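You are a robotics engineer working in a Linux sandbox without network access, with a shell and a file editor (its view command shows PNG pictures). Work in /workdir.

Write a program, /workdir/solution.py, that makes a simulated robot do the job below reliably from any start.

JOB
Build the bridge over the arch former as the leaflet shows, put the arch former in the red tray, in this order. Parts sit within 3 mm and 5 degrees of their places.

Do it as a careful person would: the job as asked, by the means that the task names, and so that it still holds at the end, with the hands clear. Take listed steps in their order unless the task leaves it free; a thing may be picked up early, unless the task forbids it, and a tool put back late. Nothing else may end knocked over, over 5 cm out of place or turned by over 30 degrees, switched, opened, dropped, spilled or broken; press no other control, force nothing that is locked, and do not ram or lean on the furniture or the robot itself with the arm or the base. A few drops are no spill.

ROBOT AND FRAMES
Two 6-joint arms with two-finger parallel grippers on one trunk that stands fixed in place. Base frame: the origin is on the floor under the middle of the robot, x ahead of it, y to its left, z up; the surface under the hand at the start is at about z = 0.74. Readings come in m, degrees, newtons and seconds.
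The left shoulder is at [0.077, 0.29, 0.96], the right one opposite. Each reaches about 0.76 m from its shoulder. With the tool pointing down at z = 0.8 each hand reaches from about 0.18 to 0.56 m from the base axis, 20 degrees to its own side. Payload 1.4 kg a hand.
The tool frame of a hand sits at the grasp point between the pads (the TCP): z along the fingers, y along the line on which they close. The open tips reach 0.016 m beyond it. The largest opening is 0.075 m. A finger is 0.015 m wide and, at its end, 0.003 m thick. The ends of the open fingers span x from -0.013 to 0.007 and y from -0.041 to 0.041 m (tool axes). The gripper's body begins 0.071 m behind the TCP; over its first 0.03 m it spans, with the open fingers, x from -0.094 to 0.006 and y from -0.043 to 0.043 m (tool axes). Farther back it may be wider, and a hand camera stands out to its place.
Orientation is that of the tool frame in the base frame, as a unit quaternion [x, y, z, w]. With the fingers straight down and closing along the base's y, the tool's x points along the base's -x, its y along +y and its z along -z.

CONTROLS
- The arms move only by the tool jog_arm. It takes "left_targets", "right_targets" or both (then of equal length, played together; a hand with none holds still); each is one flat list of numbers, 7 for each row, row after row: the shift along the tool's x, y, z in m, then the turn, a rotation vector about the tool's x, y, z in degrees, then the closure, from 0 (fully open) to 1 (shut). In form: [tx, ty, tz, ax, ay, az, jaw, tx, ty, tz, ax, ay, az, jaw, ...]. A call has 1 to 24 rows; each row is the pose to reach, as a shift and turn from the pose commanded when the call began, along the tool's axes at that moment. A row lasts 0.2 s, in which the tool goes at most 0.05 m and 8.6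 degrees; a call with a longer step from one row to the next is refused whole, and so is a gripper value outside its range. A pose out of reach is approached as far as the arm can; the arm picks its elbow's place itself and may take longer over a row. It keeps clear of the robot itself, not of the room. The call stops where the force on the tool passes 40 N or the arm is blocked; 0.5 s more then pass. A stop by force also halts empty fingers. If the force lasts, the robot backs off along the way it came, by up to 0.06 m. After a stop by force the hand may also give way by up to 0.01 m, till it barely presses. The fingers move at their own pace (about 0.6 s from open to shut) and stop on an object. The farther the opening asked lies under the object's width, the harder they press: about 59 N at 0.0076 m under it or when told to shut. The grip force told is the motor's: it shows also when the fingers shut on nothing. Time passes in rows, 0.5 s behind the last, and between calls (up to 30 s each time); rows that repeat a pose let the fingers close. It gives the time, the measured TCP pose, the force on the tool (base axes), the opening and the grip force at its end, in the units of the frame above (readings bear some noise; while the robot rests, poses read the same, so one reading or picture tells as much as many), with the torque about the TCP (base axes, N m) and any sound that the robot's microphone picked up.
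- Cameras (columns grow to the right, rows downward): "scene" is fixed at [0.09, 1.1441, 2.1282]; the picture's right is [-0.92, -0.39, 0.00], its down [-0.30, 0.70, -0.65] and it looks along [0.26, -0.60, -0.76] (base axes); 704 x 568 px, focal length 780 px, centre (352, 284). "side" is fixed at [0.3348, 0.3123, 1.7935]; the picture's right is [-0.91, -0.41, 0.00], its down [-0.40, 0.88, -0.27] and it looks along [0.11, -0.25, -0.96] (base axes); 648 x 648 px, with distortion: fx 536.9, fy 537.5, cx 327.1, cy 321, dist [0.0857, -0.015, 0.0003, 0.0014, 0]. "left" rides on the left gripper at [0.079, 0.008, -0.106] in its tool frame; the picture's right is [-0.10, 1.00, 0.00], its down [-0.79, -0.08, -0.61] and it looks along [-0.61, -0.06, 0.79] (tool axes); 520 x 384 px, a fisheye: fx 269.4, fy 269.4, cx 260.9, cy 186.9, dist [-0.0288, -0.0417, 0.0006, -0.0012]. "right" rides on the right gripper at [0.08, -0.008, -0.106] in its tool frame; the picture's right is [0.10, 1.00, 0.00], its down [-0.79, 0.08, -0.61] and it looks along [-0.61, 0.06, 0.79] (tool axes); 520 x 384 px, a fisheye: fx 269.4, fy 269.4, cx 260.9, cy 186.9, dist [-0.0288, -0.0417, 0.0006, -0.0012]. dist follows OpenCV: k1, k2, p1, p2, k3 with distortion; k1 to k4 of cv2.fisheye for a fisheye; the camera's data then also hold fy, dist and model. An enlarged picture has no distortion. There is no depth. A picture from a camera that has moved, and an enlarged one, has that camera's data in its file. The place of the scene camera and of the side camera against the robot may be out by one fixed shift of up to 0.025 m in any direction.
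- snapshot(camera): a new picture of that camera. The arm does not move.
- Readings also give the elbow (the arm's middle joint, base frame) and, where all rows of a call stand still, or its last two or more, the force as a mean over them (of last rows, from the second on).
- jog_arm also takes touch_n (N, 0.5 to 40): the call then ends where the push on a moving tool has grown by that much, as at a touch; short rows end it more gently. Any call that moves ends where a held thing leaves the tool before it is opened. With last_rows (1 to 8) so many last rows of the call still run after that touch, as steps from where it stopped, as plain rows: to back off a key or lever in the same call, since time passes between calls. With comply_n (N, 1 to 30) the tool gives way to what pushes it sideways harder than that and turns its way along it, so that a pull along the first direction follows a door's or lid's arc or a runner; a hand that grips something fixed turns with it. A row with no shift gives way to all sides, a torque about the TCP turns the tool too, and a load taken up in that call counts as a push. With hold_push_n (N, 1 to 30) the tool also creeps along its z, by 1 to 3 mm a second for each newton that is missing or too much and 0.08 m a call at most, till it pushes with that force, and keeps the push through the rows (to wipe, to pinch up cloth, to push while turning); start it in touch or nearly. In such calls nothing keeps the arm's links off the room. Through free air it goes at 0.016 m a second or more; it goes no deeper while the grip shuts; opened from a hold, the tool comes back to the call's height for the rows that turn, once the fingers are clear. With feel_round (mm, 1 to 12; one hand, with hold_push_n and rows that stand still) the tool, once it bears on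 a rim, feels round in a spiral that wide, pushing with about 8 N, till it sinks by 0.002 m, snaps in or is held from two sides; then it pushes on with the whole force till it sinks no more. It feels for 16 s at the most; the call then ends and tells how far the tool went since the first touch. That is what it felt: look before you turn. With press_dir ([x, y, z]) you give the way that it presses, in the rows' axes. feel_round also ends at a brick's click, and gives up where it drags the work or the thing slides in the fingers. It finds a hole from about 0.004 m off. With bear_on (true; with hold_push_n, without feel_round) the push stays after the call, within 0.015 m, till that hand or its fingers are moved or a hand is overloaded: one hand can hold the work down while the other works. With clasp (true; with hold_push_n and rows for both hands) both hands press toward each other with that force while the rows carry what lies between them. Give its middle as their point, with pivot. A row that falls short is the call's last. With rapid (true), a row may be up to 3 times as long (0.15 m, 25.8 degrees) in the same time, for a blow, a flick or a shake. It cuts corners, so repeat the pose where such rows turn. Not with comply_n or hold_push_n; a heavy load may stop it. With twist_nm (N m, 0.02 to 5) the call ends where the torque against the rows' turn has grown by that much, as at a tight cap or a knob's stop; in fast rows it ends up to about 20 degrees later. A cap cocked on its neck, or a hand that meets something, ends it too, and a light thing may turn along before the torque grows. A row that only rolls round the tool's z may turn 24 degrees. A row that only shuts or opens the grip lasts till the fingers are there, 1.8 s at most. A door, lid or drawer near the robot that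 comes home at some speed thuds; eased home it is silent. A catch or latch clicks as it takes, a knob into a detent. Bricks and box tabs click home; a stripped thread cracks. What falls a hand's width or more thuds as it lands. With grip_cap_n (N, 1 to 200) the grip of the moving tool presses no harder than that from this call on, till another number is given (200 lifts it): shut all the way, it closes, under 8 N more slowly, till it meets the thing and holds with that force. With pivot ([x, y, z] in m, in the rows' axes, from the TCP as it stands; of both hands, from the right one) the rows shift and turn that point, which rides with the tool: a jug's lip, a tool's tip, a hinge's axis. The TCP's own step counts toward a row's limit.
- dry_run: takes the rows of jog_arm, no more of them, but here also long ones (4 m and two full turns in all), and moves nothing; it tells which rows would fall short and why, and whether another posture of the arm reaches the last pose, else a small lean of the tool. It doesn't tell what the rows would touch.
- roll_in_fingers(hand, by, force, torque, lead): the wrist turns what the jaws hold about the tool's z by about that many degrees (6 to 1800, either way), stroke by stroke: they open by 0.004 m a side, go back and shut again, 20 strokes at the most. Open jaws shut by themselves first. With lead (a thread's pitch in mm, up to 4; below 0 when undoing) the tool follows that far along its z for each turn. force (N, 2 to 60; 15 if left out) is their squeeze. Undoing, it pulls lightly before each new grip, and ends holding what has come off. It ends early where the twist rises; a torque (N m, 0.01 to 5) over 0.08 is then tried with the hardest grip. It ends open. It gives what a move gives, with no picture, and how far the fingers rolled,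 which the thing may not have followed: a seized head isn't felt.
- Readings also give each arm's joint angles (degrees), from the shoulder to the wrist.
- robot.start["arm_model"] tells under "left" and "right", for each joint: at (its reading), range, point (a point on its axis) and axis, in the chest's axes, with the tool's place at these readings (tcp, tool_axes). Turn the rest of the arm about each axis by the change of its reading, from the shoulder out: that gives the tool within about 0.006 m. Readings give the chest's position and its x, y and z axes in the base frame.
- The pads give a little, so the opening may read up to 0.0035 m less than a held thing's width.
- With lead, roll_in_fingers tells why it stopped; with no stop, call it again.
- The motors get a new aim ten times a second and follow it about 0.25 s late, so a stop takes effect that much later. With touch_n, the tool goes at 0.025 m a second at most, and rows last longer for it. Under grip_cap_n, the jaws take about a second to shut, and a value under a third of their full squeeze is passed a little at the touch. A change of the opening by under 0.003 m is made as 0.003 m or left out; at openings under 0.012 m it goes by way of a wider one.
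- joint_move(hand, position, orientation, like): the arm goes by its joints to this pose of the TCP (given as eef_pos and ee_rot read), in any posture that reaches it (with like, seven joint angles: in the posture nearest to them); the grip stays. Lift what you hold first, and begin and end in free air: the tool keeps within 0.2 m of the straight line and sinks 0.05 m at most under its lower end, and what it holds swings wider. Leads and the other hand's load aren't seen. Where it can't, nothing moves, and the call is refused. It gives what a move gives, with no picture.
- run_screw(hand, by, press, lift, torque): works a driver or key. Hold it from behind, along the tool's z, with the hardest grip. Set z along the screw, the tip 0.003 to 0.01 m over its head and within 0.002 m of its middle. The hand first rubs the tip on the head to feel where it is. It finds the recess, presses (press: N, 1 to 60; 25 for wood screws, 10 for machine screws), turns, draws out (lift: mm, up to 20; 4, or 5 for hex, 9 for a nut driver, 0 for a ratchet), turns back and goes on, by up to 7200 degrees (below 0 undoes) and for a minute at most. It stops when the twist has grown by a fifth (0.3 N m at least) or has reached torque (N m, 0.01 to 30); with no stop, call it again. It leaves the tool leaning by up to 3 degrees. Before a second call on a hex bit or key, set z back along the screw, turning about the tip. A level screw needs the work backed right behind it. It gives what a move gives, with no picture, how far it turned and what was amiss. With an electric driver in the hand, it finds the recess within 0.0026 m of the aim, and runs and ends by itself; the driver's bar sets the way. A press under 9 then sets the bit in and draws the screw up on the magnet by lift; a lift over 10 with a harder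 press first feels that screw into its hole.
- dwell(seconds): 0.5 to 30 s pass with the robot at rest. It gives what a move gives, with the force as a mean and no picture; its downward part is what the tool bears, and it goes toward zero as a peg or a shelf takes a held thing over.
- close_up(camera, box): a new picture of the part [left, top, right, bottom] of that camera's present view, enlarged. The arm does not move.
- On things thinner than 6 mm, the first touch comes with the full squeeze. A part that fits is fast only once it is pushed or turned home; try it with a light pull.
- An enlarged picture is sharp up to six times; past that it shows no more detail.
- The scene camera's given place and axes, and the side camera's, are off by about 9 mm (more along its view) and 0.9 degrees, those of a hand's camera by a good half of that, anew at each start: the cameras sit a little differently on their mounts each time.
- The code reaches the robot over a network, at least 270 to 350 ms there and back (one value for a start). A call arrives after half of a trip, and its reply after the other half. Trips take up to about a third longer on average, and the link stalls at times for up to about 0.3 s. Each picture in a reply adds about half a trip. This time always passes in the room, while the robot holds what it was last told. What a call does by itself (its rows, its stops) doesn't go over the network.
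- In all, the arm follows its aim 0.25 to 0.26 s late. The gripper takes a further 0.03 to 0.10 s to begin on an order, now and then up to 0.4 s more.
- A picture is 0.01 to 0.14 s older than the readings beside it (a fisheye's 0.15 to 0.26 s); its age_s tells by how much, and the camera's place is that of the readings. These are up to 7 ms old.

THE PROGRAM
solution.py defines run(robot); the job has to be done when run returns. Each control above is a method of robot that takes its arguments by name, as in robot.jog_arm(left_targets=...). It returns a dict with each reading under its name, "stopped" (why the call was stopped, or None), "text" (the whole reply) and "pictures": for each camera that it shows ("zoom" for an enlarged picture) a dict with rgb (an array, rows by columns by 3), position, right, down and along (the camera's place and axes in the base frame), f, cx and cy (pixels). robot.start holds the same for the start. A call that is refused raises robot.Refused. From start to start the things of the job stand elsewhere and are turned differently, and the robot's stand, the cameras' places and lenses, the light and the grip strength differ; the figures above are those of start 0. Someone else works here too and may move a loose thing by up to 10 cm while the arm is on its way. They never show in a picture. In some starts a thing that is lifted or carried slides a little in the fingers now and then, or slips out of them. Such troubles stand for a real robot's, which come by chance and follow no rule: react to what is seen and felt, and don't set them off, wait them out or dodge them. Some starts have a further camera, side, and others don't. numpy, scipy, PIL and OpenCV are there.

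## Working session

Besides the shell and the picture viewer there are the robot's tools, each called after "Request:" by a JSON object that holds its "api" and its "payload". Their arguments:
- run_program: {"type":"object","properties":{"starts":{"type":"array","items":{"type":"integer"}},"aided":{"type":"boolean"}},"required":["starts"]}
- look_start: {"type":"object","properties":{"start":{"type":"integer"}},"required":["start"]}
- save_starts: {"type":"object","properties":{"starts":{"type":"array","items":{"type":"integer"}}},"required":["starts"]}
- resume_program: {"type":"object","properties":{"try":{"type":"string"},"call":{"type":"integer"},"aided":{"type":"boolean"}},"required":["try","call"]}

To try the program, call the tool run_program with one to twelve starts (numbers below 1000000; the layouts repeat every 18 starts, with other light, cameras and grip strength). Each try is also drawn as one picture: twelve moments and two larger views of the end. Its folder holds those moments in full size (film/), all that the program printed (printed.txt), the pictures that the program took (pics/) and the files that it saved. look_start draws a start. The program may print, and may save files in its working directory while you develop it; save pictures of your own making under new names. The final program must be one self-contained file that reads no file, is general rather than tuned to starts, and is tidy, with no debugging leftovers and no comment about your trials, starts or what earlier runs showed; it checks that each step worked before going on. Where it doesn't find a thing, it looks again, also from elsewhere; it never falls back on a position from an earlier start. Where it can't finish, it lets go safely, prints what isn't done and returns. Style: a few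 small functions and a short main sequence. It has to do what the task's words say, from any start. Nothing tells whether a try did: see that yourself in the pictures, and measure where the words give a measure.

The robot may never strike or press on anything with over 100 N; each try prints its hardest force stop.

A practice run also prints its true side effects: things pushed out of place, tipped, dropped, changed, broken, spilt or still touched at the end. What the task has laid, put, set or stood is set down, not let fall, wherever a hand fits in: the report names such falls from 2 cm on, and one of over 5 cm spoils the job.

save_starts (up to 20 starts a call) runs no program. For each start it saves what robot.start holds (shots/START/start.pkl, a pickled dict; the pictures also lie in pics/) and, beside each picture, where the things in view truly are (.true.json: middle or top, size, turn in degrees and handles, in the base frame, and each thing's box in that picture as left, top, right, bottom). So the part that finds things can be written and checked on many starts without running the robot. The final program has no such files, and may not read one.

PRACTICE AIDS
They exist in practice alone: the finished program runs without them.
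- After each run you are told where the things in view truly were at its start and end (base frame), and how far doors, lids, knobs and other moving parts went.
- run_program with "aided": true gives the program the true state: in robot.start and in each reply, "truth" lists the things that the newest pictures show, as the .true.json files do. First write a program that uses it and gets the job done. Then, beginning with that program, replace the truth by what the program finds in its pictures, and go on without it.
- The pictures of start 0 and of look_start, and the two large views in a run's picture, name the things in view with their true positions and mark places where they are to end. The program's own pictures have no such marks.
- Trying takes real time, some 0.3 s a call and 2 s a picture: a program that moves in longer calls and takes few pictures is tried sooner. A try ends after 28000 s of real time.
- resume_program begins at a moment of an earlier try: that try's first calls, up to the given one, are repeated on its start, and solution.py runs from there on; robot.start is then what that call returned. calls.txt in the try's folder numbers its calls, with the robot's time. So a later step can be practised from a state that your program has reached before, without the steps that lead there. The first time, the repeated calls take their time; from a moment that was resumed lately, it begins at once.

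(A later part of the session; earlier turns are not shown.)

View /workdir/pics/mont0.png

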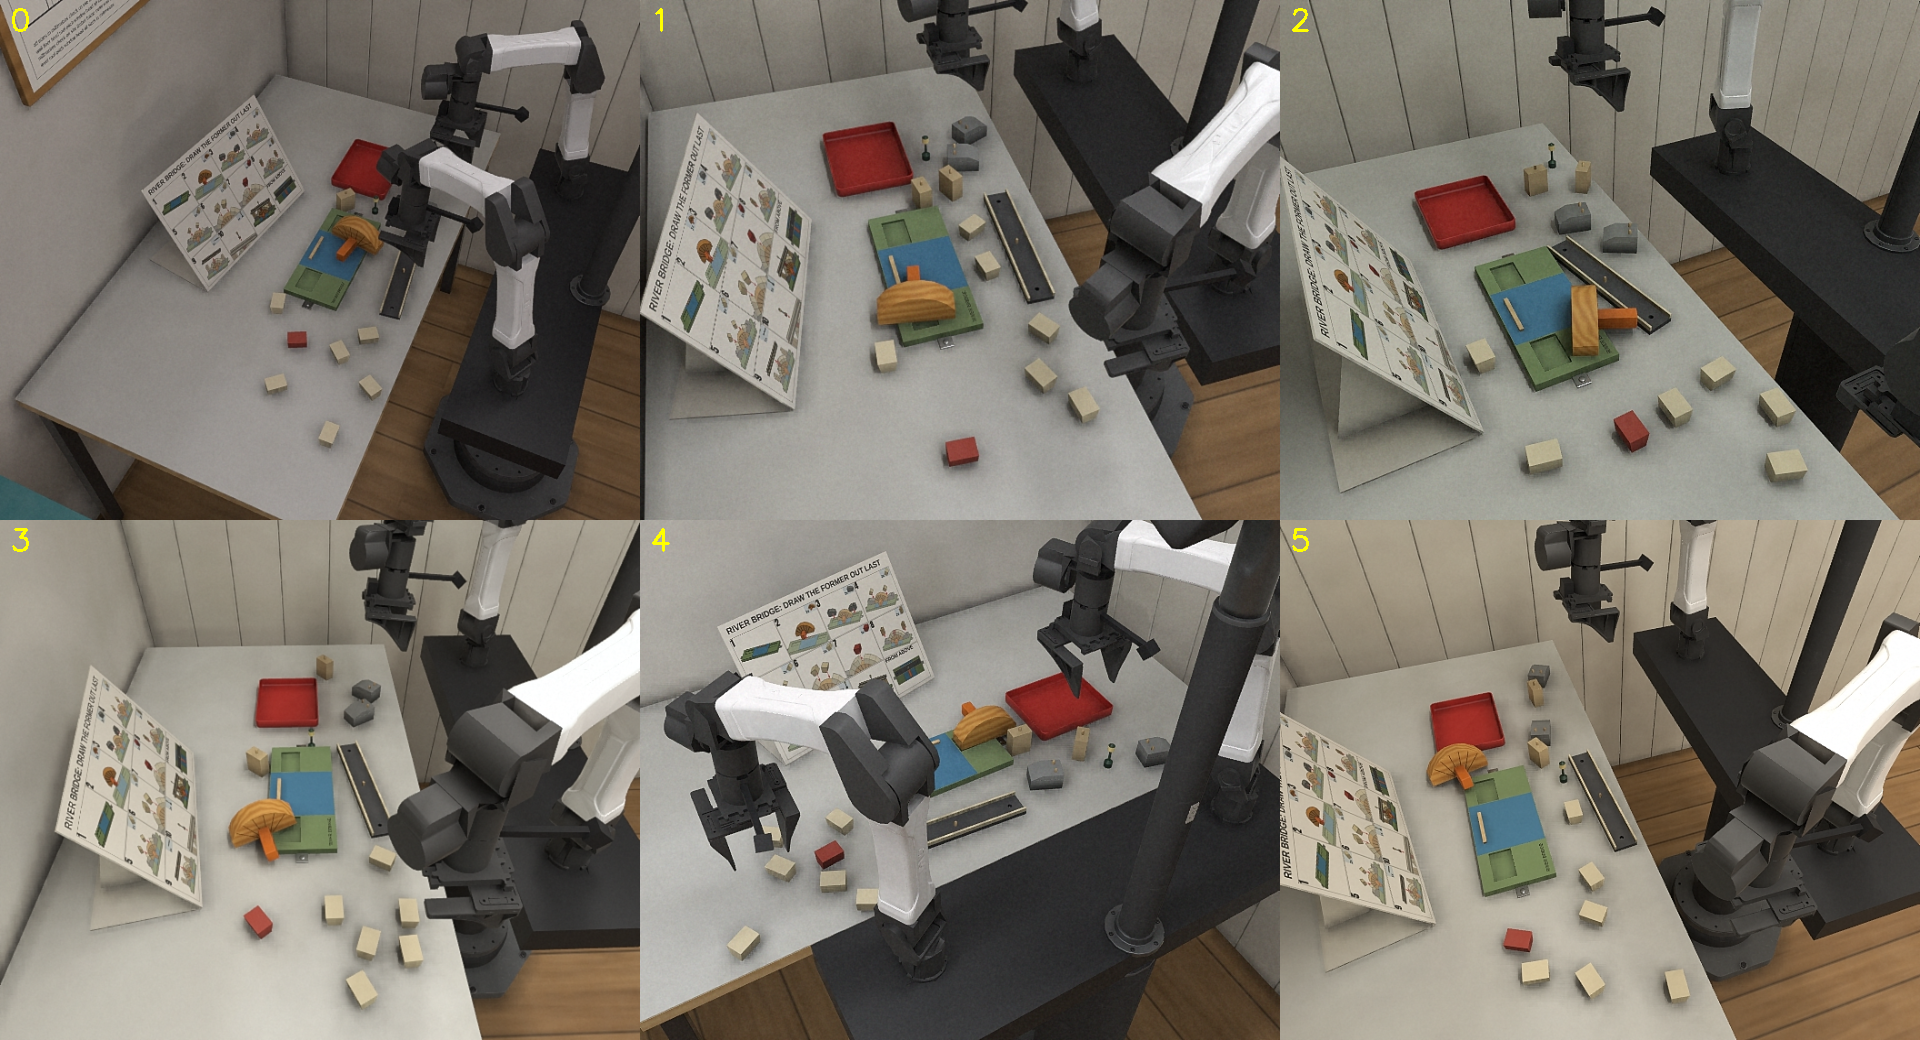

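View /workdir/pics/mont1.png

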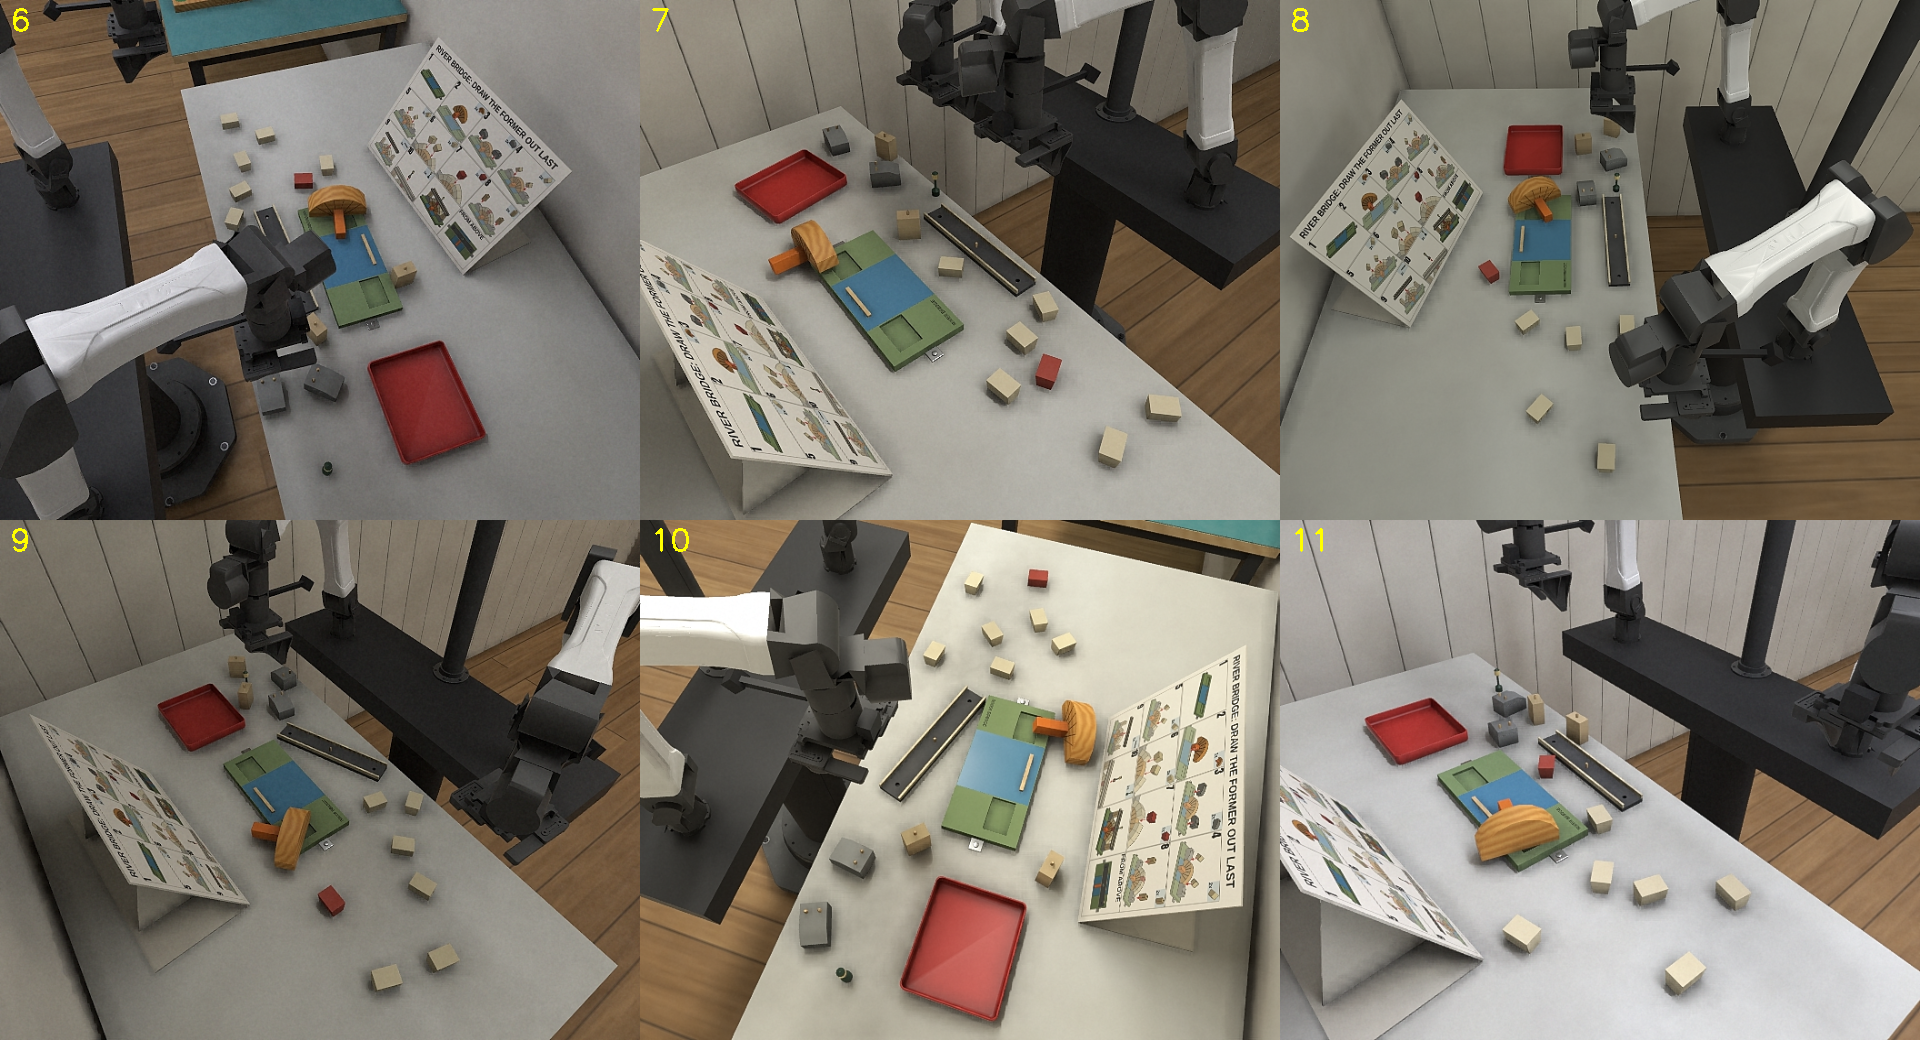

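View /workdir/pics/mont2.png

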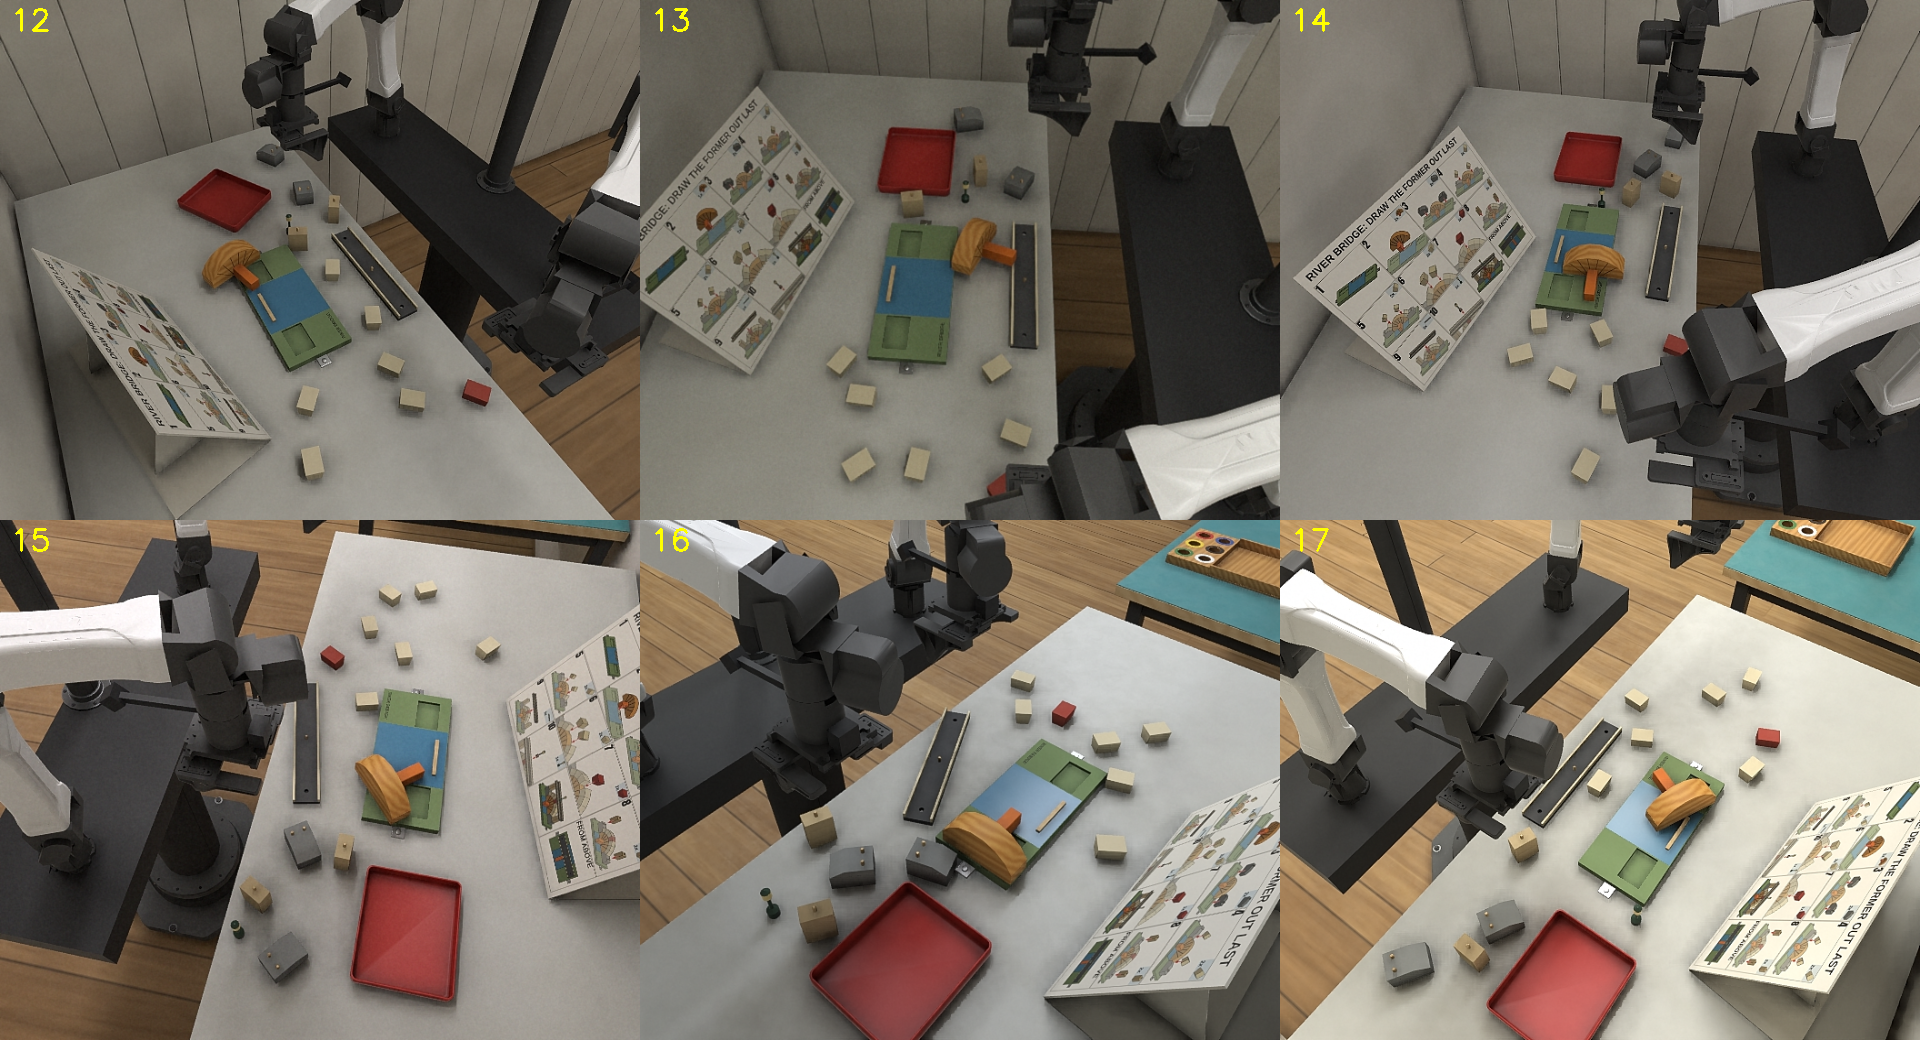

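```bash
cd /workdir; cat > lay.py <<'EOF'
import json,glob
for s in range(18):
    T={}
    for f in glob.glob(f'shots/{s}/pics/*.true.json'):
        for t in json.load(open(f))['things']:
            if 'centre' in t: T[(t['name'],tuple(t['centre']))]=t
    out=[]
    for k in sorted(T):
        t=T[k]
        out.append(f"{t['name'].split()[-1][:4] if 'key' not in t['name'] else 'key'}({t['centre'][0]*1000:.0f},{t['centre'][1]*1000:.0f},{t['yaw']:.0f}{','+str(t['tilt']) if t['tilt'] else ''})")
    print(s,len(T),' '.join(out))
    if s in(0,5,11): print({k[0]:(T[k]['size'],T[k]['foot_top_z']) for k in T})
    print('   ',[ (T[k]['foot_top_z'],T[k].get('handles')) for k in T if 'former' in k[0]],set(tuple(T[k]['size']) for k in T if 'stone' in k[0]))
EOF
python3 lay.py; python3 -c "
import pickle
for s in range(18):
    d=pickle.load(open(f'/workdir/shots/{s}/start.pkl','rb'))
    p=d['pictures']['side'];print(s,p['position'],p['along'],p['f'],p['rgb'].shape,p.get('dist'))
"
```

```text
0 15 bloc(388,-180,25) bloc(430,-383,-35) form(525,12,170) ston(332,369,-120) ston(371,506,-178) ston(386,244,-57) ston(429,312,-131) ston(525,444,131) ston(618,242,16) pier(437,-256,-99) pier(597,-127,142) key(531,320,-64) post(518,-144,-129) tray(590,-285,-90) deck(377,26,96)
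{'abutment block': ([0.065, 0.044, 0.048], [0.74, 0.788]), 'arch stone': ([0.031, 0.044, 0.026], [0.74, 0.766]), 'keystone': ([0.031, 0.044, 0.026], [0.74, 0.766]), 'bridge pier': ([0.026, 0.044, 0.064], [0.74, 0.804]), 'road deck': ([0.28, 0.05, 0.019], [0.74, 0.759]), 'model lamp post': ([0.018, 0.018, 0.061], [0.74, 0.801]), 'arch former': ([0.131, 0.105, 0.061], [0.756, 0.817]), 'red tray': ([0.19, 0.16, 0.025], [0.74, 0.765])}
    [([0.756, 0.817], [[0.529, 0.039, 0.771]])] {(0.031, 0.044, 0.026)}
1 15 bloc(307,-306,24) bloc(347,-221,-14) form(533,114,-10) ston(334,392,-173) ston(341,238,-147) ston(379,325,21) ston(387,-24,-62) ston(388,77,10) ston(608,218,175) pier(396,-142,23) pier(460,-125,9) key(536,415,86) post(417,-263,70) tray(540,-285,-90) deck(316,33,-91)
    [([0.756, 0.817], [[0.528, 0.087, 0.771]])] {(0.031, 0.044, 0.026)}
2 15 bloc(300,-305,152) bloc(355,-404,169) form(428,-116,-113) ston(279,135,176) ston(319,48,-82) ston(329,216,72) ston(410,72,2) ston(608,65,80) ston(629,-141,4) pier(276,-523,144) pier(373,-556,94) key(485,80,4) post(302,-637,-170) tray(540,-535,-90) deck(376,-218,-76)
    [([0.756, 0.817], [[0.403, -0.105, 0.771]])] {(0.031, 0.044, 0.026)}
3 15 bloc(326,-321,137) bloc(355,-222,-150) form(579,176,-163,12) ston(319,341,178) ston(327,410,-176) ston(350,226,-120) ston(395,394,-20) ston(414,470,-153) ston(449,331,1) pier(435,-426,-141) pier(604,-38,50) key(581,351,-142) post(480,-111,53) tray(540,-285,-90) deck(367,24,101)
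    [([0.74, 0.833], [[0.568, 0.203, 0.773]])] {(0.031, 0.044, 0.026)}
4 15 bloc(309,-369,76) bloc(363,-128,-114) form(560,-86,89) ston(263,302,-28) ston(285,516,-150) ston(329,342,-24) ston(401,413,125) ston(452,279,-67) ston(479,404,-36) pier(396,-240,46) pier(468,-132,-5) key(387,325,7) post(339,-271,105) tray(540,-285,-90) deck(343,89,-94)
    [([0.756, 0.817], [[0.588, -0.086, 0.771]])] {(0.031, 0.044, 0.026)}
5 15 bloc(422,-468,63) bloc(471,-243,75) form(675,-164,-168,16) ston(400,419,-8) ston(462,16,-3) ston(472,179,16) ston(492,253,-128) ston(533,367,-164) ston(616,326,81) pier(452,-382,-173) pier(494,-165,-155) key(632,261,64) post(456,-89,35) tray(640,-335,-90) deck(394,-9,-86)
{'abutment block': ([0.065, 0.044, 0.048], [0.74, 0.788]), 'arch stone': ([0.031, 0.044, 0.026], [0.74, 0.766]), 'keystone': ([0.031, 0.044, 0.026], [0.74, 0.766]), 'bridge pier': ([0.026, 0.044, 0.064], [0.74, 0.804]), 'road deck': ([0.28, 0.05, 0.019], [0.74, 0.759]), 'model lamp post': ([0.018, 0.018, 0.061], [0.74, 0.801]), 'arch former': ([0.131, 0.105, 0.061], [0.74, 0.827]), 'red tray': ([0.19, 0.16, 0.025], [0.74, 0.765])}
    [([0.74, 0.827], [[0.669, -0.134, 0.776]])] {(0.031, 0.044, 0.026)}
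6 15 bloc(370,-190,85) bloc(471,-200,140) form(616,145,-13) ston(390,219,-32) ston(421,291,106) ston(445,526,87) ston(446,382,6) ston(521,450,93) ston(641,311,-11) pier(485,-97,22) pier(699,-36,95) key(572,279,-105) post(430,-345,14) tray(640,-285,-90) deck(472,90,-85)
    [([0.756, 0.817], [[0.61, 0.118, 0.771]])] {(0.031, 0.044, 0.026)}
7 15 bloc(419,-240,-28) bloc(442,-428,-101) form(689,-116,88,12) ston(395,506,45) ston(398,254,-20) ston(472,78,-134) ston(476,281,-178) ston(501,500,-61) ston(560,332,8) pier(366,-320,-164) pier(476,-57,58) key(486,354,121) post(357,-132,30) tray(599,-341,10) deck(396,59,-88)
    [([0.74, 0.828], [[0.717, -0.114, 0.768]])] {(0.031, 0.044, 0.026)}
8 15 bloc(366,-333,21) bloc(444,-207,97) form(564,-153,-152) ston(364,195,178) ston(366,269,-92) ston(419,465,176) ston(478,220,-176) ston(543,372,-40) ston(578,180,129) pier(364,-466,-116) pier(450,-389,-79) key(675,43,36) post(364,-231,-93) tray(590,-385,-90) deck(375,-59,-89)
    [([0.756, 0.817], [[0.551, -0.129, 0.771]])] {(0.031, 0.044, 0.026)}
9 15 bloc(233,-340,91) bloc(303,-242,-97) form(530,99,41) ston(242,194,124) ston(309,143,-103) ston(336,262,43) ston(367,349,-161) ston(434,467,76) ston(533,435,-112) pier(320,-446,53) pier(364,-321,-45) key(525,272,0) post(331,-375,-164) tray(490,-335,-90) deck(291,-43,-66)
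    [([0.756, 0.817], [[0.549, 0.078, 0.771]])] {(0.031, 0.044, 0.026)}
10 15 bloc(296,-382,113) bloc(307,-256,-8) form(596,110,-74,14) ston(294,216,-8) ston(313,439,175) ston(395,307,-134) ston(442,224,-96) ston(481,377,-151) ston(550,328,134) pier(404,-193,135) pier(640,-172,-14) key(449,499,101) post(373,-439,52) tray(540,-335,-90) deck(365,16,-108)
    [([0.74, 0.825], [[0.567, 0.102, 0.775]])] {(0.031, 0.044, 0.026)}
11 15 bloc(373,-353,7) bloc(447,-255,81) form(589,24,-15) ston(396,342,172) ston(454,91,166) ston(492,264,73) ston(532,198,-46) ston(551,394,90) ston(686,212,18) pier(321,-155,-175) pier(348,-276,-17) key(440,-95,-37) post(346,-453,-32) tray(590,-385,-90) deck(375,-50,-90)
{'abutment block': ([0.065, 0.044, 0.048], [0.74, 0.788]), 'arch stone': ([0.031, 0.044, 0.026], [0.74, 0.766]), 'keystone': ([0.031, 0.044, 0.026], [0.74, 0.766]), 'bridge pier': ([0.026, 0.044, 0.064], [0.74, 0.804]), 'road deck': ([0.28, 0.05, 0.019], [0.74, 0.759]), 'model lamp post': ([0.018, 0.018, 0.061], [0.74, 0.801]), 'arch former': ([0.131, 0.105, 0.061], [0.756, 0.817]), 'red tray': ([0.19, 0.16, 0.025], [0.74, 0.765])}
    [([0.756, 0.817], [[0.581, -0.003, 0.771]])] {(0.031, 0.044, 0.026)}
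12 15 bloc(314,-297,72) bloc(320,-486,118) form(567,-109,-164) ston(371,127,154) ston(378,-27,-30) ston(401,238,-146) ston(408,317,-130) ston(574,226,136) ston(620,328,163) pier(282,-188,-32) pier(408,-139,63) key(295,363,37) post(404,-193,110) tray(502,-374,120) deck(298,13,-89)
    [([0.756, 0.817], [[0.559, -0.082, 0.771]])] {(0.031, 0.044, 0.026)}
13 15 bloc(359,-332,64) bloc(483,-525,16) form(418,-138,-112,10) ston(361,217,73) ston(396,108,128) ston(515,275,172) ston(607,283,128) ston(622,172,87) ston(667,113,-31) pier(447,-349,-170) pier(585,-242,103) key(379,300,129) post(475,-286,-130) tray(590,-385,-90) deck(347,-82,-90)
    [([0.74, 0.829], [[0.392, -0.126, 0.772]])] {(0.031, 0.044, 0.026)}
14 15 bloc(362,-516,-103) bloc(431,-379,-124) form(517,25,-178) ston(443,279,6) ston(467,399,161) ston(479,147,-147) ston(534,256,-106) ston(607,139,17) ston(625,220,-64) pier(366,-298,63) pier(461,-252,154) key(329,155,-106) post(532,-222,126) tray(590,-385,-90) deck(365,-99,-94)
    [([0.756, 0.817], [[0.516, 0.052, 0.771]])] {(0.031, 0.044, 0.026)}
15 15 bloc(392,-176,125) bloc(403,-367,-129) form(538,-21,129) ston(428,367,20) ston(454,159,-74) ston(459,476,-126) ston(511,304,18) ston(540,509,-61) ston(691,355,139) pier(337,-281,61) pier(466,-179,-1) key(363,261,-123) post(321,-341,-32) tray(590,-285,-90) deck(351,50,102)
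    [([0.756, 0.817], [[0.559, -0.004, 0.771]])] {(0.031, 0.044, 0.026)}
16 15 bloc(381,-176,47) bloc(465,-92,-161) form(513,6,-180) ston(306,373,103) ston(362,294,36) ston(532,319,140) ston(591,405,-39) ston(599,249,-69) ston(658,110,126) pier(290,-161,-22) pier(415,-270,-32) key(427,339,-176) post(342,-295,145) tray(540,-235,-90) deck(325,86,-64)
    [([0.756, 0.817], [[0.513, 0.033, 0.771]])] {(0.031, 0.044, 0.026)}
17 15 bloc(318,-450,-124) bloc(394,-312,-119) form(502,63,-116) ston(314,237,-97) ston(371,11,-178) ston(380,155,118) ston(445,348,-101) ston(493,439,6) ston(602,211,169) pier(339,-184,157) pier(393,-381,-92) key(596,304,114) post(577,-178,51) tray(540,-335,-90) deck(309,13,-89)
    [([0.756, 0.817], [[0.478, 0.076, 0.771]])] {(0.031, 0.044, 0.026)}
0 [0.3348 0.3123 1.7935] [ 0.1131 -0.2497 -0.9617] 536.9 (648, 648, 3) [ 0.0857 -0.015   0.0003  0.0014  0.    ]
1 [0.3276 0.2674 1.749 ] [ 0.1071 -0.2651 -0.9583] 570.4 (648, 648, 3) [ 0.0857 -0.015   0.0003  0.0014  0.    ]
2 [0.1064 0.0745 1.7986] [ 0.319  -0.2113 -0.9239] 577.8 (648, 648, 3) [ 0.0857 -0.015   0.0003  0.0014  0.    ]
3 [ 0.2731 -0.0951  1.8617] [ 0.0505  0.0622 -0.9968] 514.4 (648, 648, 3) [ 0.0857 -0.015   0.0003  0.0014  0.    ]
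4 [0.0641 0.0311 1.7738] [ 0.3532  0.0501 -0.9342] 557.6 (648, 648, 3) [ 0.0857 -0.015   0.0003  0.0014  0.    ]
5 [ 0.3047 -0.1264  1.8827] [ 0.106   0.1189 -0.9872] 412.3 (648, 648, 3) [ 0.0857 -0.015   0.0003  0.0014  0.    ]
6 [ 0.0292 -0.0306  2.101 ] [ 0.3051  0.09   -0.9481] 711.6 (648, 648, 3) [ 0.0857 -0.015   0.0003  0.0014  0.    ]
7 [0.3029 0.1618 1.8348] [ 0.1604 -0.1549 -0.9748] 573.9 (648, 648, 3) [ 0.0857 -0.015   0.0003  0.0014  0.    ]
8 [0.6396 0.0672 1.9273] [-0.1535 -0.0351 -0.9875] 522.7 (648, 648, 3) [ 0.0857 -0.015   0.0003  0.0014  0.    ]
9 [ 0.0745 -0.4413  2.1199] [ 0.1517  0.2714 -0.9504] 745.5 (648, 648, 3) [ 0.0857 -0.015   0.0003  0.0014  0.    ]
10 [0.1553 0.1074 1.823 ] [ 0.2845 -0.1108 -0.9523] 537.4 (648, 648, 3) [ 0.0857 -0.015   0.0003  0.0014  0.    ]
11 [0.2362 0.1166 1.7945] [ 0.2034 -0.1491 -0.9677] 585.5 (648, 648, 3) [ 0.0857 -0.015   0.0003  0.0014  0.    ]
12 [-0.0089 -0.0426  2.2113] [ 0.3188 -0.0353 -0.9472] 629.9 (648, 648, 3) [ 0.0857 -0.015   0.0003  0.0014  0.    ]
13 [0.1346 0.1793 2.1174] [ 0.2447 -0.2031 -0.9481] 843.4 (648, 648, 3) [ 0.0857 -0.015   0.0003  0.0014  0.    ]
14 [ 0.8137 -0.0177  1.798 ] [-0.3316 -0.0015 -0.9434] 534.2 (648, 648, 3) [ 0.0857 -0.015   0.0003  0.0014  0.    ]
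15 [-0.3657  0.7536  2.2445] [ 0.4786 -0.4044 -0.7794] 857.3 (648, 648, 3) [ 0.0857 -0.015   0.0003  0.0014  0.    ]
16 [0.2893 0.0849 1.7665] [ 0.154  -0.0889 -0.9841] 552.7 (648, 648, 3) [ 0.0857 -0.015   0.0003  0.0014  0.    ]
17 [ 0.0652 -0.0808  2.1487] [ 0.2822  0.088  -0.9553] 745.6 (648, 648, 3) [ 0.0857 -0.015   0.0003  0.0014  0.    ]
```

```bash
cd /workdir; cat > q1.py <<'EOF'
import pickle,numpy as np,cv2
def ray(p,uv):
    K=np.array([[p['f'],0,p['cx']],[0,p.get('fy',p['f']),p['cy']],[0,0,1.]])
    n=cv2.undistortPoints(np.array(uv,float).reshape(-1,1,2),K,np.array(p.get('dist',[0,0,0,0,0]),float)).reshape(-1,2)
    return n[:,:1]*np.array(p['right'])+n[:,1:]*np.array(p['down'])+np.array(p['along'])
for s in range(18):
    d=pickle.load(open(f'shots/{s}/start.pkl','rb'))
    o=[]
    for c in('scene','side'):
        p=d['pictures'][c]
        hsv=cv2.cvtColor(p['rgb'],cv2.COLOR_RGB2HSV)
        m=(((hsv[...,0]>35)&(hsv[...,0]<60)&(hsv[...,1]>70))|((hsv[...,0]>97)&(hsv[...,0]<115)&(hsv[...,1]>60)))&(hsv[...,2]>45)
        m=cv2.morphologyEx(m.astype('u1'),cv2.MORPH_OPEN,np.ones((3,3)))
        v,u=np.nonzero(m);r=ray(p,np.c_[u,v]);P=p['position']+r*((0.756-p['position'][2])/r[:,2:])
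        md=np.median(P,0);P=P[np.linalg.norm(P-md,axis=1)<0.2]
        (cx,cy),(w,h),a=cv2.minAreaRect((P[:,:2]*1000).astype('f4'))
        o.append(np.round([cx,cy,w,h,a]))
    print(s,*o)
print(d['pictures']['left'].keys())
print(d['arm_model'])
EOF
python3 q1.py; python3 -c "
import scipy,cv2,numpy;print(scipy.__version__,cv2.__version__,numpy.__version__)"; pip list 2>/dev/null | head -40
```

```text
0 [529.  36. 311. 139.  90.] [553.  53. 300. 140.  90.]
1 [497.  17. 144. 324.   0.] [499.  80. 139. 261.   0.]
2 [ 512. -187.  307.  139.   90.] [ 579. -213.  278.  305.    1.]
3 [504.  64. 305. 138.  90.] [501.  73. 297. 139.  90.]
4 [480.  -7. 160. 163.  66.] [515.  77. 142. 237.   1.]
5 [607.  22. 136. 301.   0.] [620.  15. 302. 139.  89.]
6 [596.  37. 212. 140.  81.] [592.  54. 140. 297.   2.]
7 [598.  38. 144. 315.   0.] [656.  50. 269. 299.   0.]
8 [578. -49. 136. 300.   1.] [572. -55. 297. 138.  89.]
9 [443.  -5. 314. 141.  90.] [450.  40. 140. 202.   1.]
10 [495.  13. 300. 139.  89.] [496.  12. 136. 294.   0.]
11 [558. -11. 213. 139.  88.] [539. -60. 139. 128.   0.]
12 [517.   4. 139. 307.   0.] [515.  24. 141. 297.   0.]
13 [576. -45. 311. 143.  90.] [560. -54. 141. 299.   1.]
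14 [606. -40. 240. 304.   0.] [585. -53. 297. 216.  89.]
15 [555.  56. 141. 301.   0.] [563.  13. 292. 145.  89.]
16 [490. 110. 140. 230.   1.] [522. 114. 259. 143.  90.]
17 [562. -39. 284. 263.   1.] [511.   0. 300. 143.  90.]
dict_keys(['position', 'right', 'down', 'along', 'f', 'cx', 'cy', 'fy', 'dist', 'model', 'age_s', 'rgb'])
{'left': {'at': [-24.1, 5.42, 0.0, 93.92, 80.32, 90.43, -23.97], 'range': [[-148.0, 173.0], [-88.0, 118.0], [0.0, 0.0], [2.0, 175.0], [-88.0, 88.0], [2.0, 178.0], [-118.0, 118.0]], 'point': [[0.06, 0.3, -0.0409], [0.0783, 0.3081, 0.0], [0.0783, 0.3081, 0.0], [0.101, 0.3183, 0.2628], [0.3306, 0.421, 0.2823], [0.367, 0.4373, 0.2085], [0.3311, 0.4215, 0.173]], 'axis': [[0.0, 0.0, -1.0], [-0.4083, 0.9129, 0.0], [0.0, 0.0, 0.0], [-0.4083, 0.9129, 0.0], [-0.4083, 0.9129, 0.0], [0.9128, 0.4083, 0.0059], [-0.0023, -0.0093, 1.0]], 'slides': [False, False, False, False, False, False, False], 'tcp': [0.2874, 0.4226, 0.0419], 'tool_axes': [[-1.0, -0.0022, -0.0023], [-0.0023, 1.0, 0.0093], [0.0023, 0.0093, -1.0]]}, 'right': {'at': [12.91, 8.91, 0.0, 96.56, 74.44, 89.8, 12.85], 'range': [[-148.0, 173.0], [-88.0, 118.0], [0.0, 0.0], [2.0, 175.0], [-88.0, 88.0], [2.0, 178.0], [-118.0, 118.0]], 'point': [[0.06, -0.3, -0.0409], [0.0795, -0.2955, 0.0], [0.0795, -0.2955, 0.0], [0.1194, -0.2864, 0.2608], [0.3651, -0.23, 0.2533], [0.4037, -0.2212, 0.1793], [0.3652, -0.2299, 0.144]], 'axis': [[0.0, 0.0, 1.0], [-0.2234, 0.9747, 0.0], [0.0, 0.0, 0.0], [-0.2234, 0.9747, 0.0], [-0.2234, 0.9747, 0.0], [-0.9747, -0.2234, -0.0015], [0.0007, 0.0037, -1.0]], 'slides': [False, False, False, False, False, False, False], 'tcp': [0.3213, -0.2295, 0.013], 'tool_axes': [[-1.0, -0.0011, -0.0007], [-0.0011, 1.0, 0.0037], [0.0007, 0.0037, -1.0]]}}
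1.16.1 4.12.0 2.3.5
```

```bash
cd /workdir; cat > q2.py <<'EOF'
import pickle,numpy as np
from scipy.spatial.transform import Rotation as Ro
np.set_printoptions(precision=4,suppress=True,linewidth=150)
# zero the model
for s in (0,1,5,17):
  d=pickle.load(open(f'shots/{s}/start.pkl','rb'))
  for h in('left','right'):
    m=d['arm_model'][h]
    idx=[0,1,3,4,5,6]
    P=np.array(m['point'])[idx];A=np.array(m['axis'])[idx];at=np.array(m['at'])[idx]
    A/=np.linalg.norm(A,axis=1)[:,None]
    tcp=np.array(m['tcp']);TA=np.array(m['tool_axes'])
    tgt=np.array([0,0,90,90,90,0.])
    for i in range(6):
        R=Ro.from_rotvec(A[i]*np.radians(tgt[i]-at[i])).as_matrix()
        for j in range(i+1,6):
            P[j]=P[i]+R@(P[j]-P[i]);A[j]=R@A[j]
        tcp=P[i]+R@(tcp-P[i]);TA=TA@R.T
    print(s,h);print(np.c_[P,A]);print(tcp,TA.ravel())
EOF
python3 q2.py | head -60
```

```text
0 left
[[ 0.06    0.3    -0.0409  0.      0.     -1.    ]
 [ 0.08    0.3    -0.     -0.      1.      0.    ]
 [ 0.08    0.2999  0.2639 -0.      1.     -0.    ]
 [ 0.325   0.3     0.324  -0.      1.     -0.    ]
 [ 0.3645  0.2999  0.25    1.      0.      0.0001]
 [ 0.325   0.3     0.2147 -0.0001  0.0001  1.    ]]
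[0.281  0.3001 0.0837] [-1.      0.0001 -0.      0.      1.     -0.0001  0.0001 -0.0001 -1.    ]
0 right
[[ 0.06   -0.3    -0.0409  0.      0.      1.    ]
 [ 0.08   -0.3     0.     -0.0001  1.      0.    ]
 [ 0.0799 -0.3     0.264  -0.0001  1.      0.    ]
 [ 0.3249 -0.2999  0.324  -0.0001  1.      0.    ]
 [ 0.3645 -0.3     0.2501 -1.     -0.0001 -0.0002]
 [ 0.325  -0.3     0.2147  0.0002 -0.0001 -1.    ]]
[ 0.281  -0.3     0.0837] [-1.      0.     -0.0002  0.      1.     -0.0001  0.0002 -0.0001 -1.    ]
1 left
[[ 0.06    0.3    -0.0409  0.      0.     -1.    ]
 [ 0.08    0.3     0.     -0.      1.      0.    ]
 [ 0.08    0.3     0.264  -0.      1.     -0.    ]
 [ 0.325   0.3     0.324  -0.      1.      0.    ]
 [ 0.3645  0.3     0.25    1.      0.      0.0001]
 [ 0.325   0.3     0.2147 -0.0001 -0.      1.    ]]
[0.2811 0.3    0.0837] [-1.     -0.     -0.0001  0.      1.      0.      0.0001  0.     -1.    ]
1 right
[[ 0.06   -0.3    -0.0409  0.      0.      1.    ]
 [ 0.08   -0.2999  0.      0.0001  1.      0.    ]
 [ 0.08   -0.2999  0.264   0.0001  1.      0.    ]
 [ 0.325  -0.2999  0.324   0.0001  1.      0.    ]
 [ 0.3645 -0.3     0.25   -1.      0.0001  0.0001]
 [ 0.325  -0.3     0.2147 -0.      0.0001 -1.    ]]
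[ 0.2809 -0.3001  0.0837] [-1.      0.0001  0.0001  0.0001  1.      0.0001 -0.      0.0001 -1.    ]
5 left
[[ 0.06    0.3    -0.0409  0.      0.     -1.    ]
 [ 0.08    0.2999 -0.     -0.      1.      0.    ]
 [ 0.08    0.2999  0.264  -0.      1.     -0.    ]
 [ 0.325   0.2999  0.324  -0.      1.     -0.    ]
 [ 0.3645  0.3     0.25    1.      0.      0.    ]
 [ 0.325   0.3     0.2147 -0.0001  0.      1.    ]]
[0.281  0.3    0.0837] [-1.     -0.0001 -0.0001 -0.      1.     -0.      0.0001 -0.     -1.    ]
5 right
[[ 0.06   -0.3    -0.0409  0.      0.      1.    ]
 [ 0.08   -0.2999  0.      0.0001  1.      0.    ]
 [ 0.08   -0.3     0.264   0.0001  1.     -0.    ]
 [ 0.325  -0.3     0.324   0.0001  1.     -0.    ]
 [ 0.3645 -0.3     0.25   -1.      0.0001  0.    ]
 [ 0.325  -0.3     0.2147 -0.      0.0001 -1.    ]]
[ 0.281  -0.3     0.0837] [-1.     -0.      0.      0.0001  1.      0.0001 -0.      0.0001 -1.    ]
17 left
[[ 0.06    0.3    -0.0409  0.      0.     -1.    ]
 [ 0.08    0.2999  0.      0.0001  1.      0.    ]
 [ 0.08    0.3     0.264   0.0001  1.     -0.    ]
 [ 0.325   0.3     0.324   0.0001  1.     -0.    ]
 [ 0.3644  0.3     0.25    1.     -0.     -0.    ]
 [ 0.325   0.2999  0.2147  0.     -0.      1.    ]]
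[0.281  0.2999 0.0837] [-1.      0.0001  0.0001  0.      1.      0.0001 -0.      0.     -1.    ]
17 right
[[ 0.06   -0.3    -0.0409  0.      0.      1.    ]
 [ 0.08   -0.3    -0.      0.      1.      0.    ]
 [ 0.08   -0.3     0.264   0.      1.      0.    ]
```

```bash
cd /workdir; mkdir -p src; cat > kin0.py <<'EOF'
import numpy as np
from scipy.spatial.transform import Rotation as Ro
LIM=np.radians([[-148,173],[-88,118],[2,175],[-88,88],[2,178],[-118,118]])
def rot(v): return Ro.from_rotvec(v).as_matrix()
def Rx(a): return rot([a,0,0])
def Ry(a): return rot([0,a,0])
def Rz(a): return rot([0,0,a])
DOWN=np.diag([-1.,1,-1])
def fk(side,q):
    s=side
    R=Rz(-s*q[0]);p=np.array([.06,.3*s,.96])+R@[.02,0,0]
    R=R@Ry(q[1]);p=p+R@[0,0,.264]
    R=R@Ry(q[2]-np.pi/2);p=p+R@[.245,0,.06]
    R=R@Ry(q[3]-np.pi/2);p=p+R@[0,0,-.074]
    R=R@Rx(s*(q[4]-np.pi/2))@Rz(s*q[5])@DOWN
    return p+R@[.044,0,.1663],R
def ik(s,p,R):
    w=p-R@[.044,0,.1663]-[.06,.3*s,.96]
    az=np.arctan2(w[1],w[0]);r=np.hypot(w[0],w[1])-.02
    M=Rz(-az)@R@DOWN   # = Ry(a) Rx(b) Rz(c)
    b=np.arcsin(-M[1,2]);a=np.arctan2(M[0,2],M[2,2]);c=np.arctan2(M[1,0],M[1,1])
    u,v=r+.074*np.sin(a),w[2]+.074*np.cos(a)
    L1,L2=.264,np.hypot(.245,.06);d=np.hypot(u,v)
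    k=(d*d-L1*L1-L2*L2)/(2*L1*L2)
    if k>1: return None,d
    e=np.arccos(k);q2=np.arctan2(u,v)-np.arctan2(L2*np.sin(e),L1+L2*np.cos(e));q3=e+np.arctan2(.06,.245)
    return np.array([-s*az,q2,q3,a+np.pi-q2-q3,s*b+np.pi/2,s*c]),d
def margin(q):
    return -99 if q is None else np.degrees(min((q-LIM[:,0]).min(),(LIM[:,1]-q).min()))
if __name__=='__main__':
    np.set_printoptions(precision=3,suppress=True,linewidth=200)
    q=np.radians([30.16,14.19,90.18,75.59,89.85,30.0]);p,R=fk(1,q);print(p,R,np.degrees(ik(1,p,R)[0]))
    q=np.radians([27.3,10.14,83.43,86.39,89.75,27.19]);p,R=fk(-1,q);print(p,R,np.degrees(ik(-1,p,R)[0]))
    for x in(.485,.535,.585,.635):
      for y,z in((.16,.79),(.1,.85),(.05,.81),(0,.85),(-.05,.83)):
        for flip in (1,-1):
          o=''
          for t in range(-60,81,10):
            R=Rx(np.radians(-t))@Rz(flip*np.pi/2)@DOWN
            q,d=ik(1,np.array([x,y,z]),R)
            o+=f' {d*1000:4.0f}'+('*' if margin(q)>0 else ' ')
          print(x,y,z,'toolx_y=%+d'%round((Rz(flip*np.pi/2)@DOWN)[1,0]),o)
EOF
python3 kin0.py
```

```text
[0.307 0.13  0.973] [[-1.     0.003 -0.001]
 [ 0.003  1.    -0.003]
 [ 0.001 -0.003 -1.   ]] [30.16 14.19 90.18 75.59 89.85 30.  ]
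[ 0.295 -0.155  1.024] [[-1.    -0.002 -0.001]
 [-0.002  1.     0.004]
 [ 0.001  0.004 -1.   ]] [27.3  10.14 83.43 86.39 89.75 27.19]
0.485 0.16 0.79 toolx_y=-1   529   506   485   465*  448*  433*  422*  413*  407*  404*  405*  409*  417*  429*  450*
0.485 0.16 0.79 toolx_y=+1   561   541   520   501*  482*  465*  449*  434*  422*  412*  405*  401*  401*  406*  422*
0.485 0.1 0.85 toolx_y=-1   570   549   528   507   487   469*  452*  437*  424*  413*  405*  400*  396*  393*  384*
0.485 0.1 0.85 toolx_y=+1   597   580   562   543   525   506*  488*  470*  453*  437*  423*  410*  399*  387*  371*
0.485 0.05 0.81 toolx_y=-1   601   577   552   528   504   482   461*  443*  427*  414*  404*  397*  391*  385   376 
0.485 0.05 0.81 toolx_y=+1   634   615   594   572   550   527   505*  483*  462*  443*  424*  408*  393*  377*  359*
0.485 0 0.85 toolx_y=-1   639   616   592   567   542   517   494   472   451*  433*  417*  404*  391   380   371 
0.485 0 0.85 toolx_y=+1   669   652   633   612   589   566   543   519   495*  472*  449*  428*  406*  385*  364*
0.485 -0.05 0.83 toolx_y=-1   675   650   624   597   569   542   516   491   468   448   430   415   402   392   391 
0.485 -0.05 0.83 toolx_y=+1   709   690   669   647   622   597   570   544   517   491*  466*  441*  418*  397*  380*
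0.535 0.16 0.79 toolx_y=-1   570   548   528   510*  494*  481*  470*  462*  457*  454*  455*  459*  466*  476*  496*
0.535 0.16 0.79 toolx_y=+1   600   580   561   542   525   509*  494*  481*  470*  461*  455*  451*  451*  456*  470*
0.535 0.1 0.85 toolx_y=-1   609   588   568   548   530   513   497*  484*  472*  463*  455*  450*  447*  444*  435*
0.535 0.1 0.85 toolx_y=+1   634   617   600   582   565   547   530   514*  498*  484*  471*  459*  449*  439*  424*
0.535 0.05 0.81 toolx_y=-1   638   614   591   567   545   525   506*  489*  475*  463*  454*  448*  442*  436*  426 
0.535 0.05 0.81 toolx_y=+1   669   650   630   609   588   567   546   526   507*  489*  472*  457*  443*  429*  410*
0.535 0 0.85 toolx_y=-1   674   652   628   604   581   558   536   515*  497*  480*  466*  453*  442   430   419 
0.535 0 0.85 toolx_y=+1   703   686   667   646   625   603   581   559   537   516*  495*  475*  455*  434*  413*
0.535 -0.05 0.83 toolx_y=-1   708   684   658   632   606   581   556   533   512   493   477   463   451   440   436 
0.535 -0.05 0.83 toolx_y=+1   741   722   702   680   656   632   607   582   557   533   510*  487*  465*  444*  427*
0.585 0.16 0.79 toolx_y=-1   612   591   572   555   540   528   518   511*  507*  504*  505*  508*  515*  524   542 
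0.585 0.16 0.79 toolx_y=+1   640   621   603   585   569   554   541   529   519   511*  505*  502*  502*  505*  519 
0.585 0.1 0.85 toolx_y=-1   649   629   609   591   574   558   544   531   520   512*  505*  501*  498*  495*  487*
0.585 0.1 0.85 toolx_y=+1   672   656   639   622   606   590   574   559   545   531   519   509*  499*  490*  476*
0.585 0.05 0.81 toolx_y=-1   676   653   631   609   588   569   551   536   523   512*  504*  498*  493*  487*  476 
0.585 0.05 0.81 toolx_y=+1   706   687   668   648   628   608   589   570   552   536   521   507*  494*  480*  462*
0.585 0 0.85 toolx_y=-1   711   689   666   643   621   599   579   560   543   528   515*  503*  493*  481   468 
0.585 0 0.85 toolx_y=+1   738   721   703   683   663   642   621   601   580   560   541   523   504*  485*  463*
0.585 -0.05 0.83 toolx_y=-1   743   720   695   670   645   621   598   577   557   540   525   512   500   489   482 
0.585 -0.05 0.83 toolx_y=+1   774   756   736   715   692   669   646   622   599   577   555   534   513*  493*  474*
0.635 0.16 0.79 toolx_y=-1   655   635   617   601   587   576   567   561   556   555   555   558   564   573   589 
0.635 0.16 0.79 toolx_y=+1   681   663   645   629   614   600   588   577   568   560   555   552   552   555   567 
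0.635 0.1 0.85 toolx_y=-1   690   671   652   634   618   604   590   579   569   561   555   551   549   546   538 
0.635 0.1 0.85 toolx_y=+1   712   696   680   664   648   633   619   604   591   579   568   558   550   541   528 
0.635 0.05 0.81 toolx_y=-1   716   694   672   651   632   614   598   584   572   562   554   549   544   538   526 
0.635 0.05 0.81 toolx_y=+1   744   726   707   688   669   650   632   615   598   583   569   556   545   532   513*
0.635 0 0.85 toolx_y=-1   749   727   705   684   662   642   623   606   590   576   564   553   543   532   518 
0.635 0 0.85 toolx_y=+1   775   758   740   721   702   683   663   643   624   606   588   571   554   535   513*
0.635 -0.05 0.83 toolx_y=-1   780   757   733   709   685   662   641   621   603   587   573   561   550   538   529 
0.635 -0.05 0.83 toolx_y=+1   809   791   772   751   730   708   686   664   642   621   600   581   561   542   522 
```

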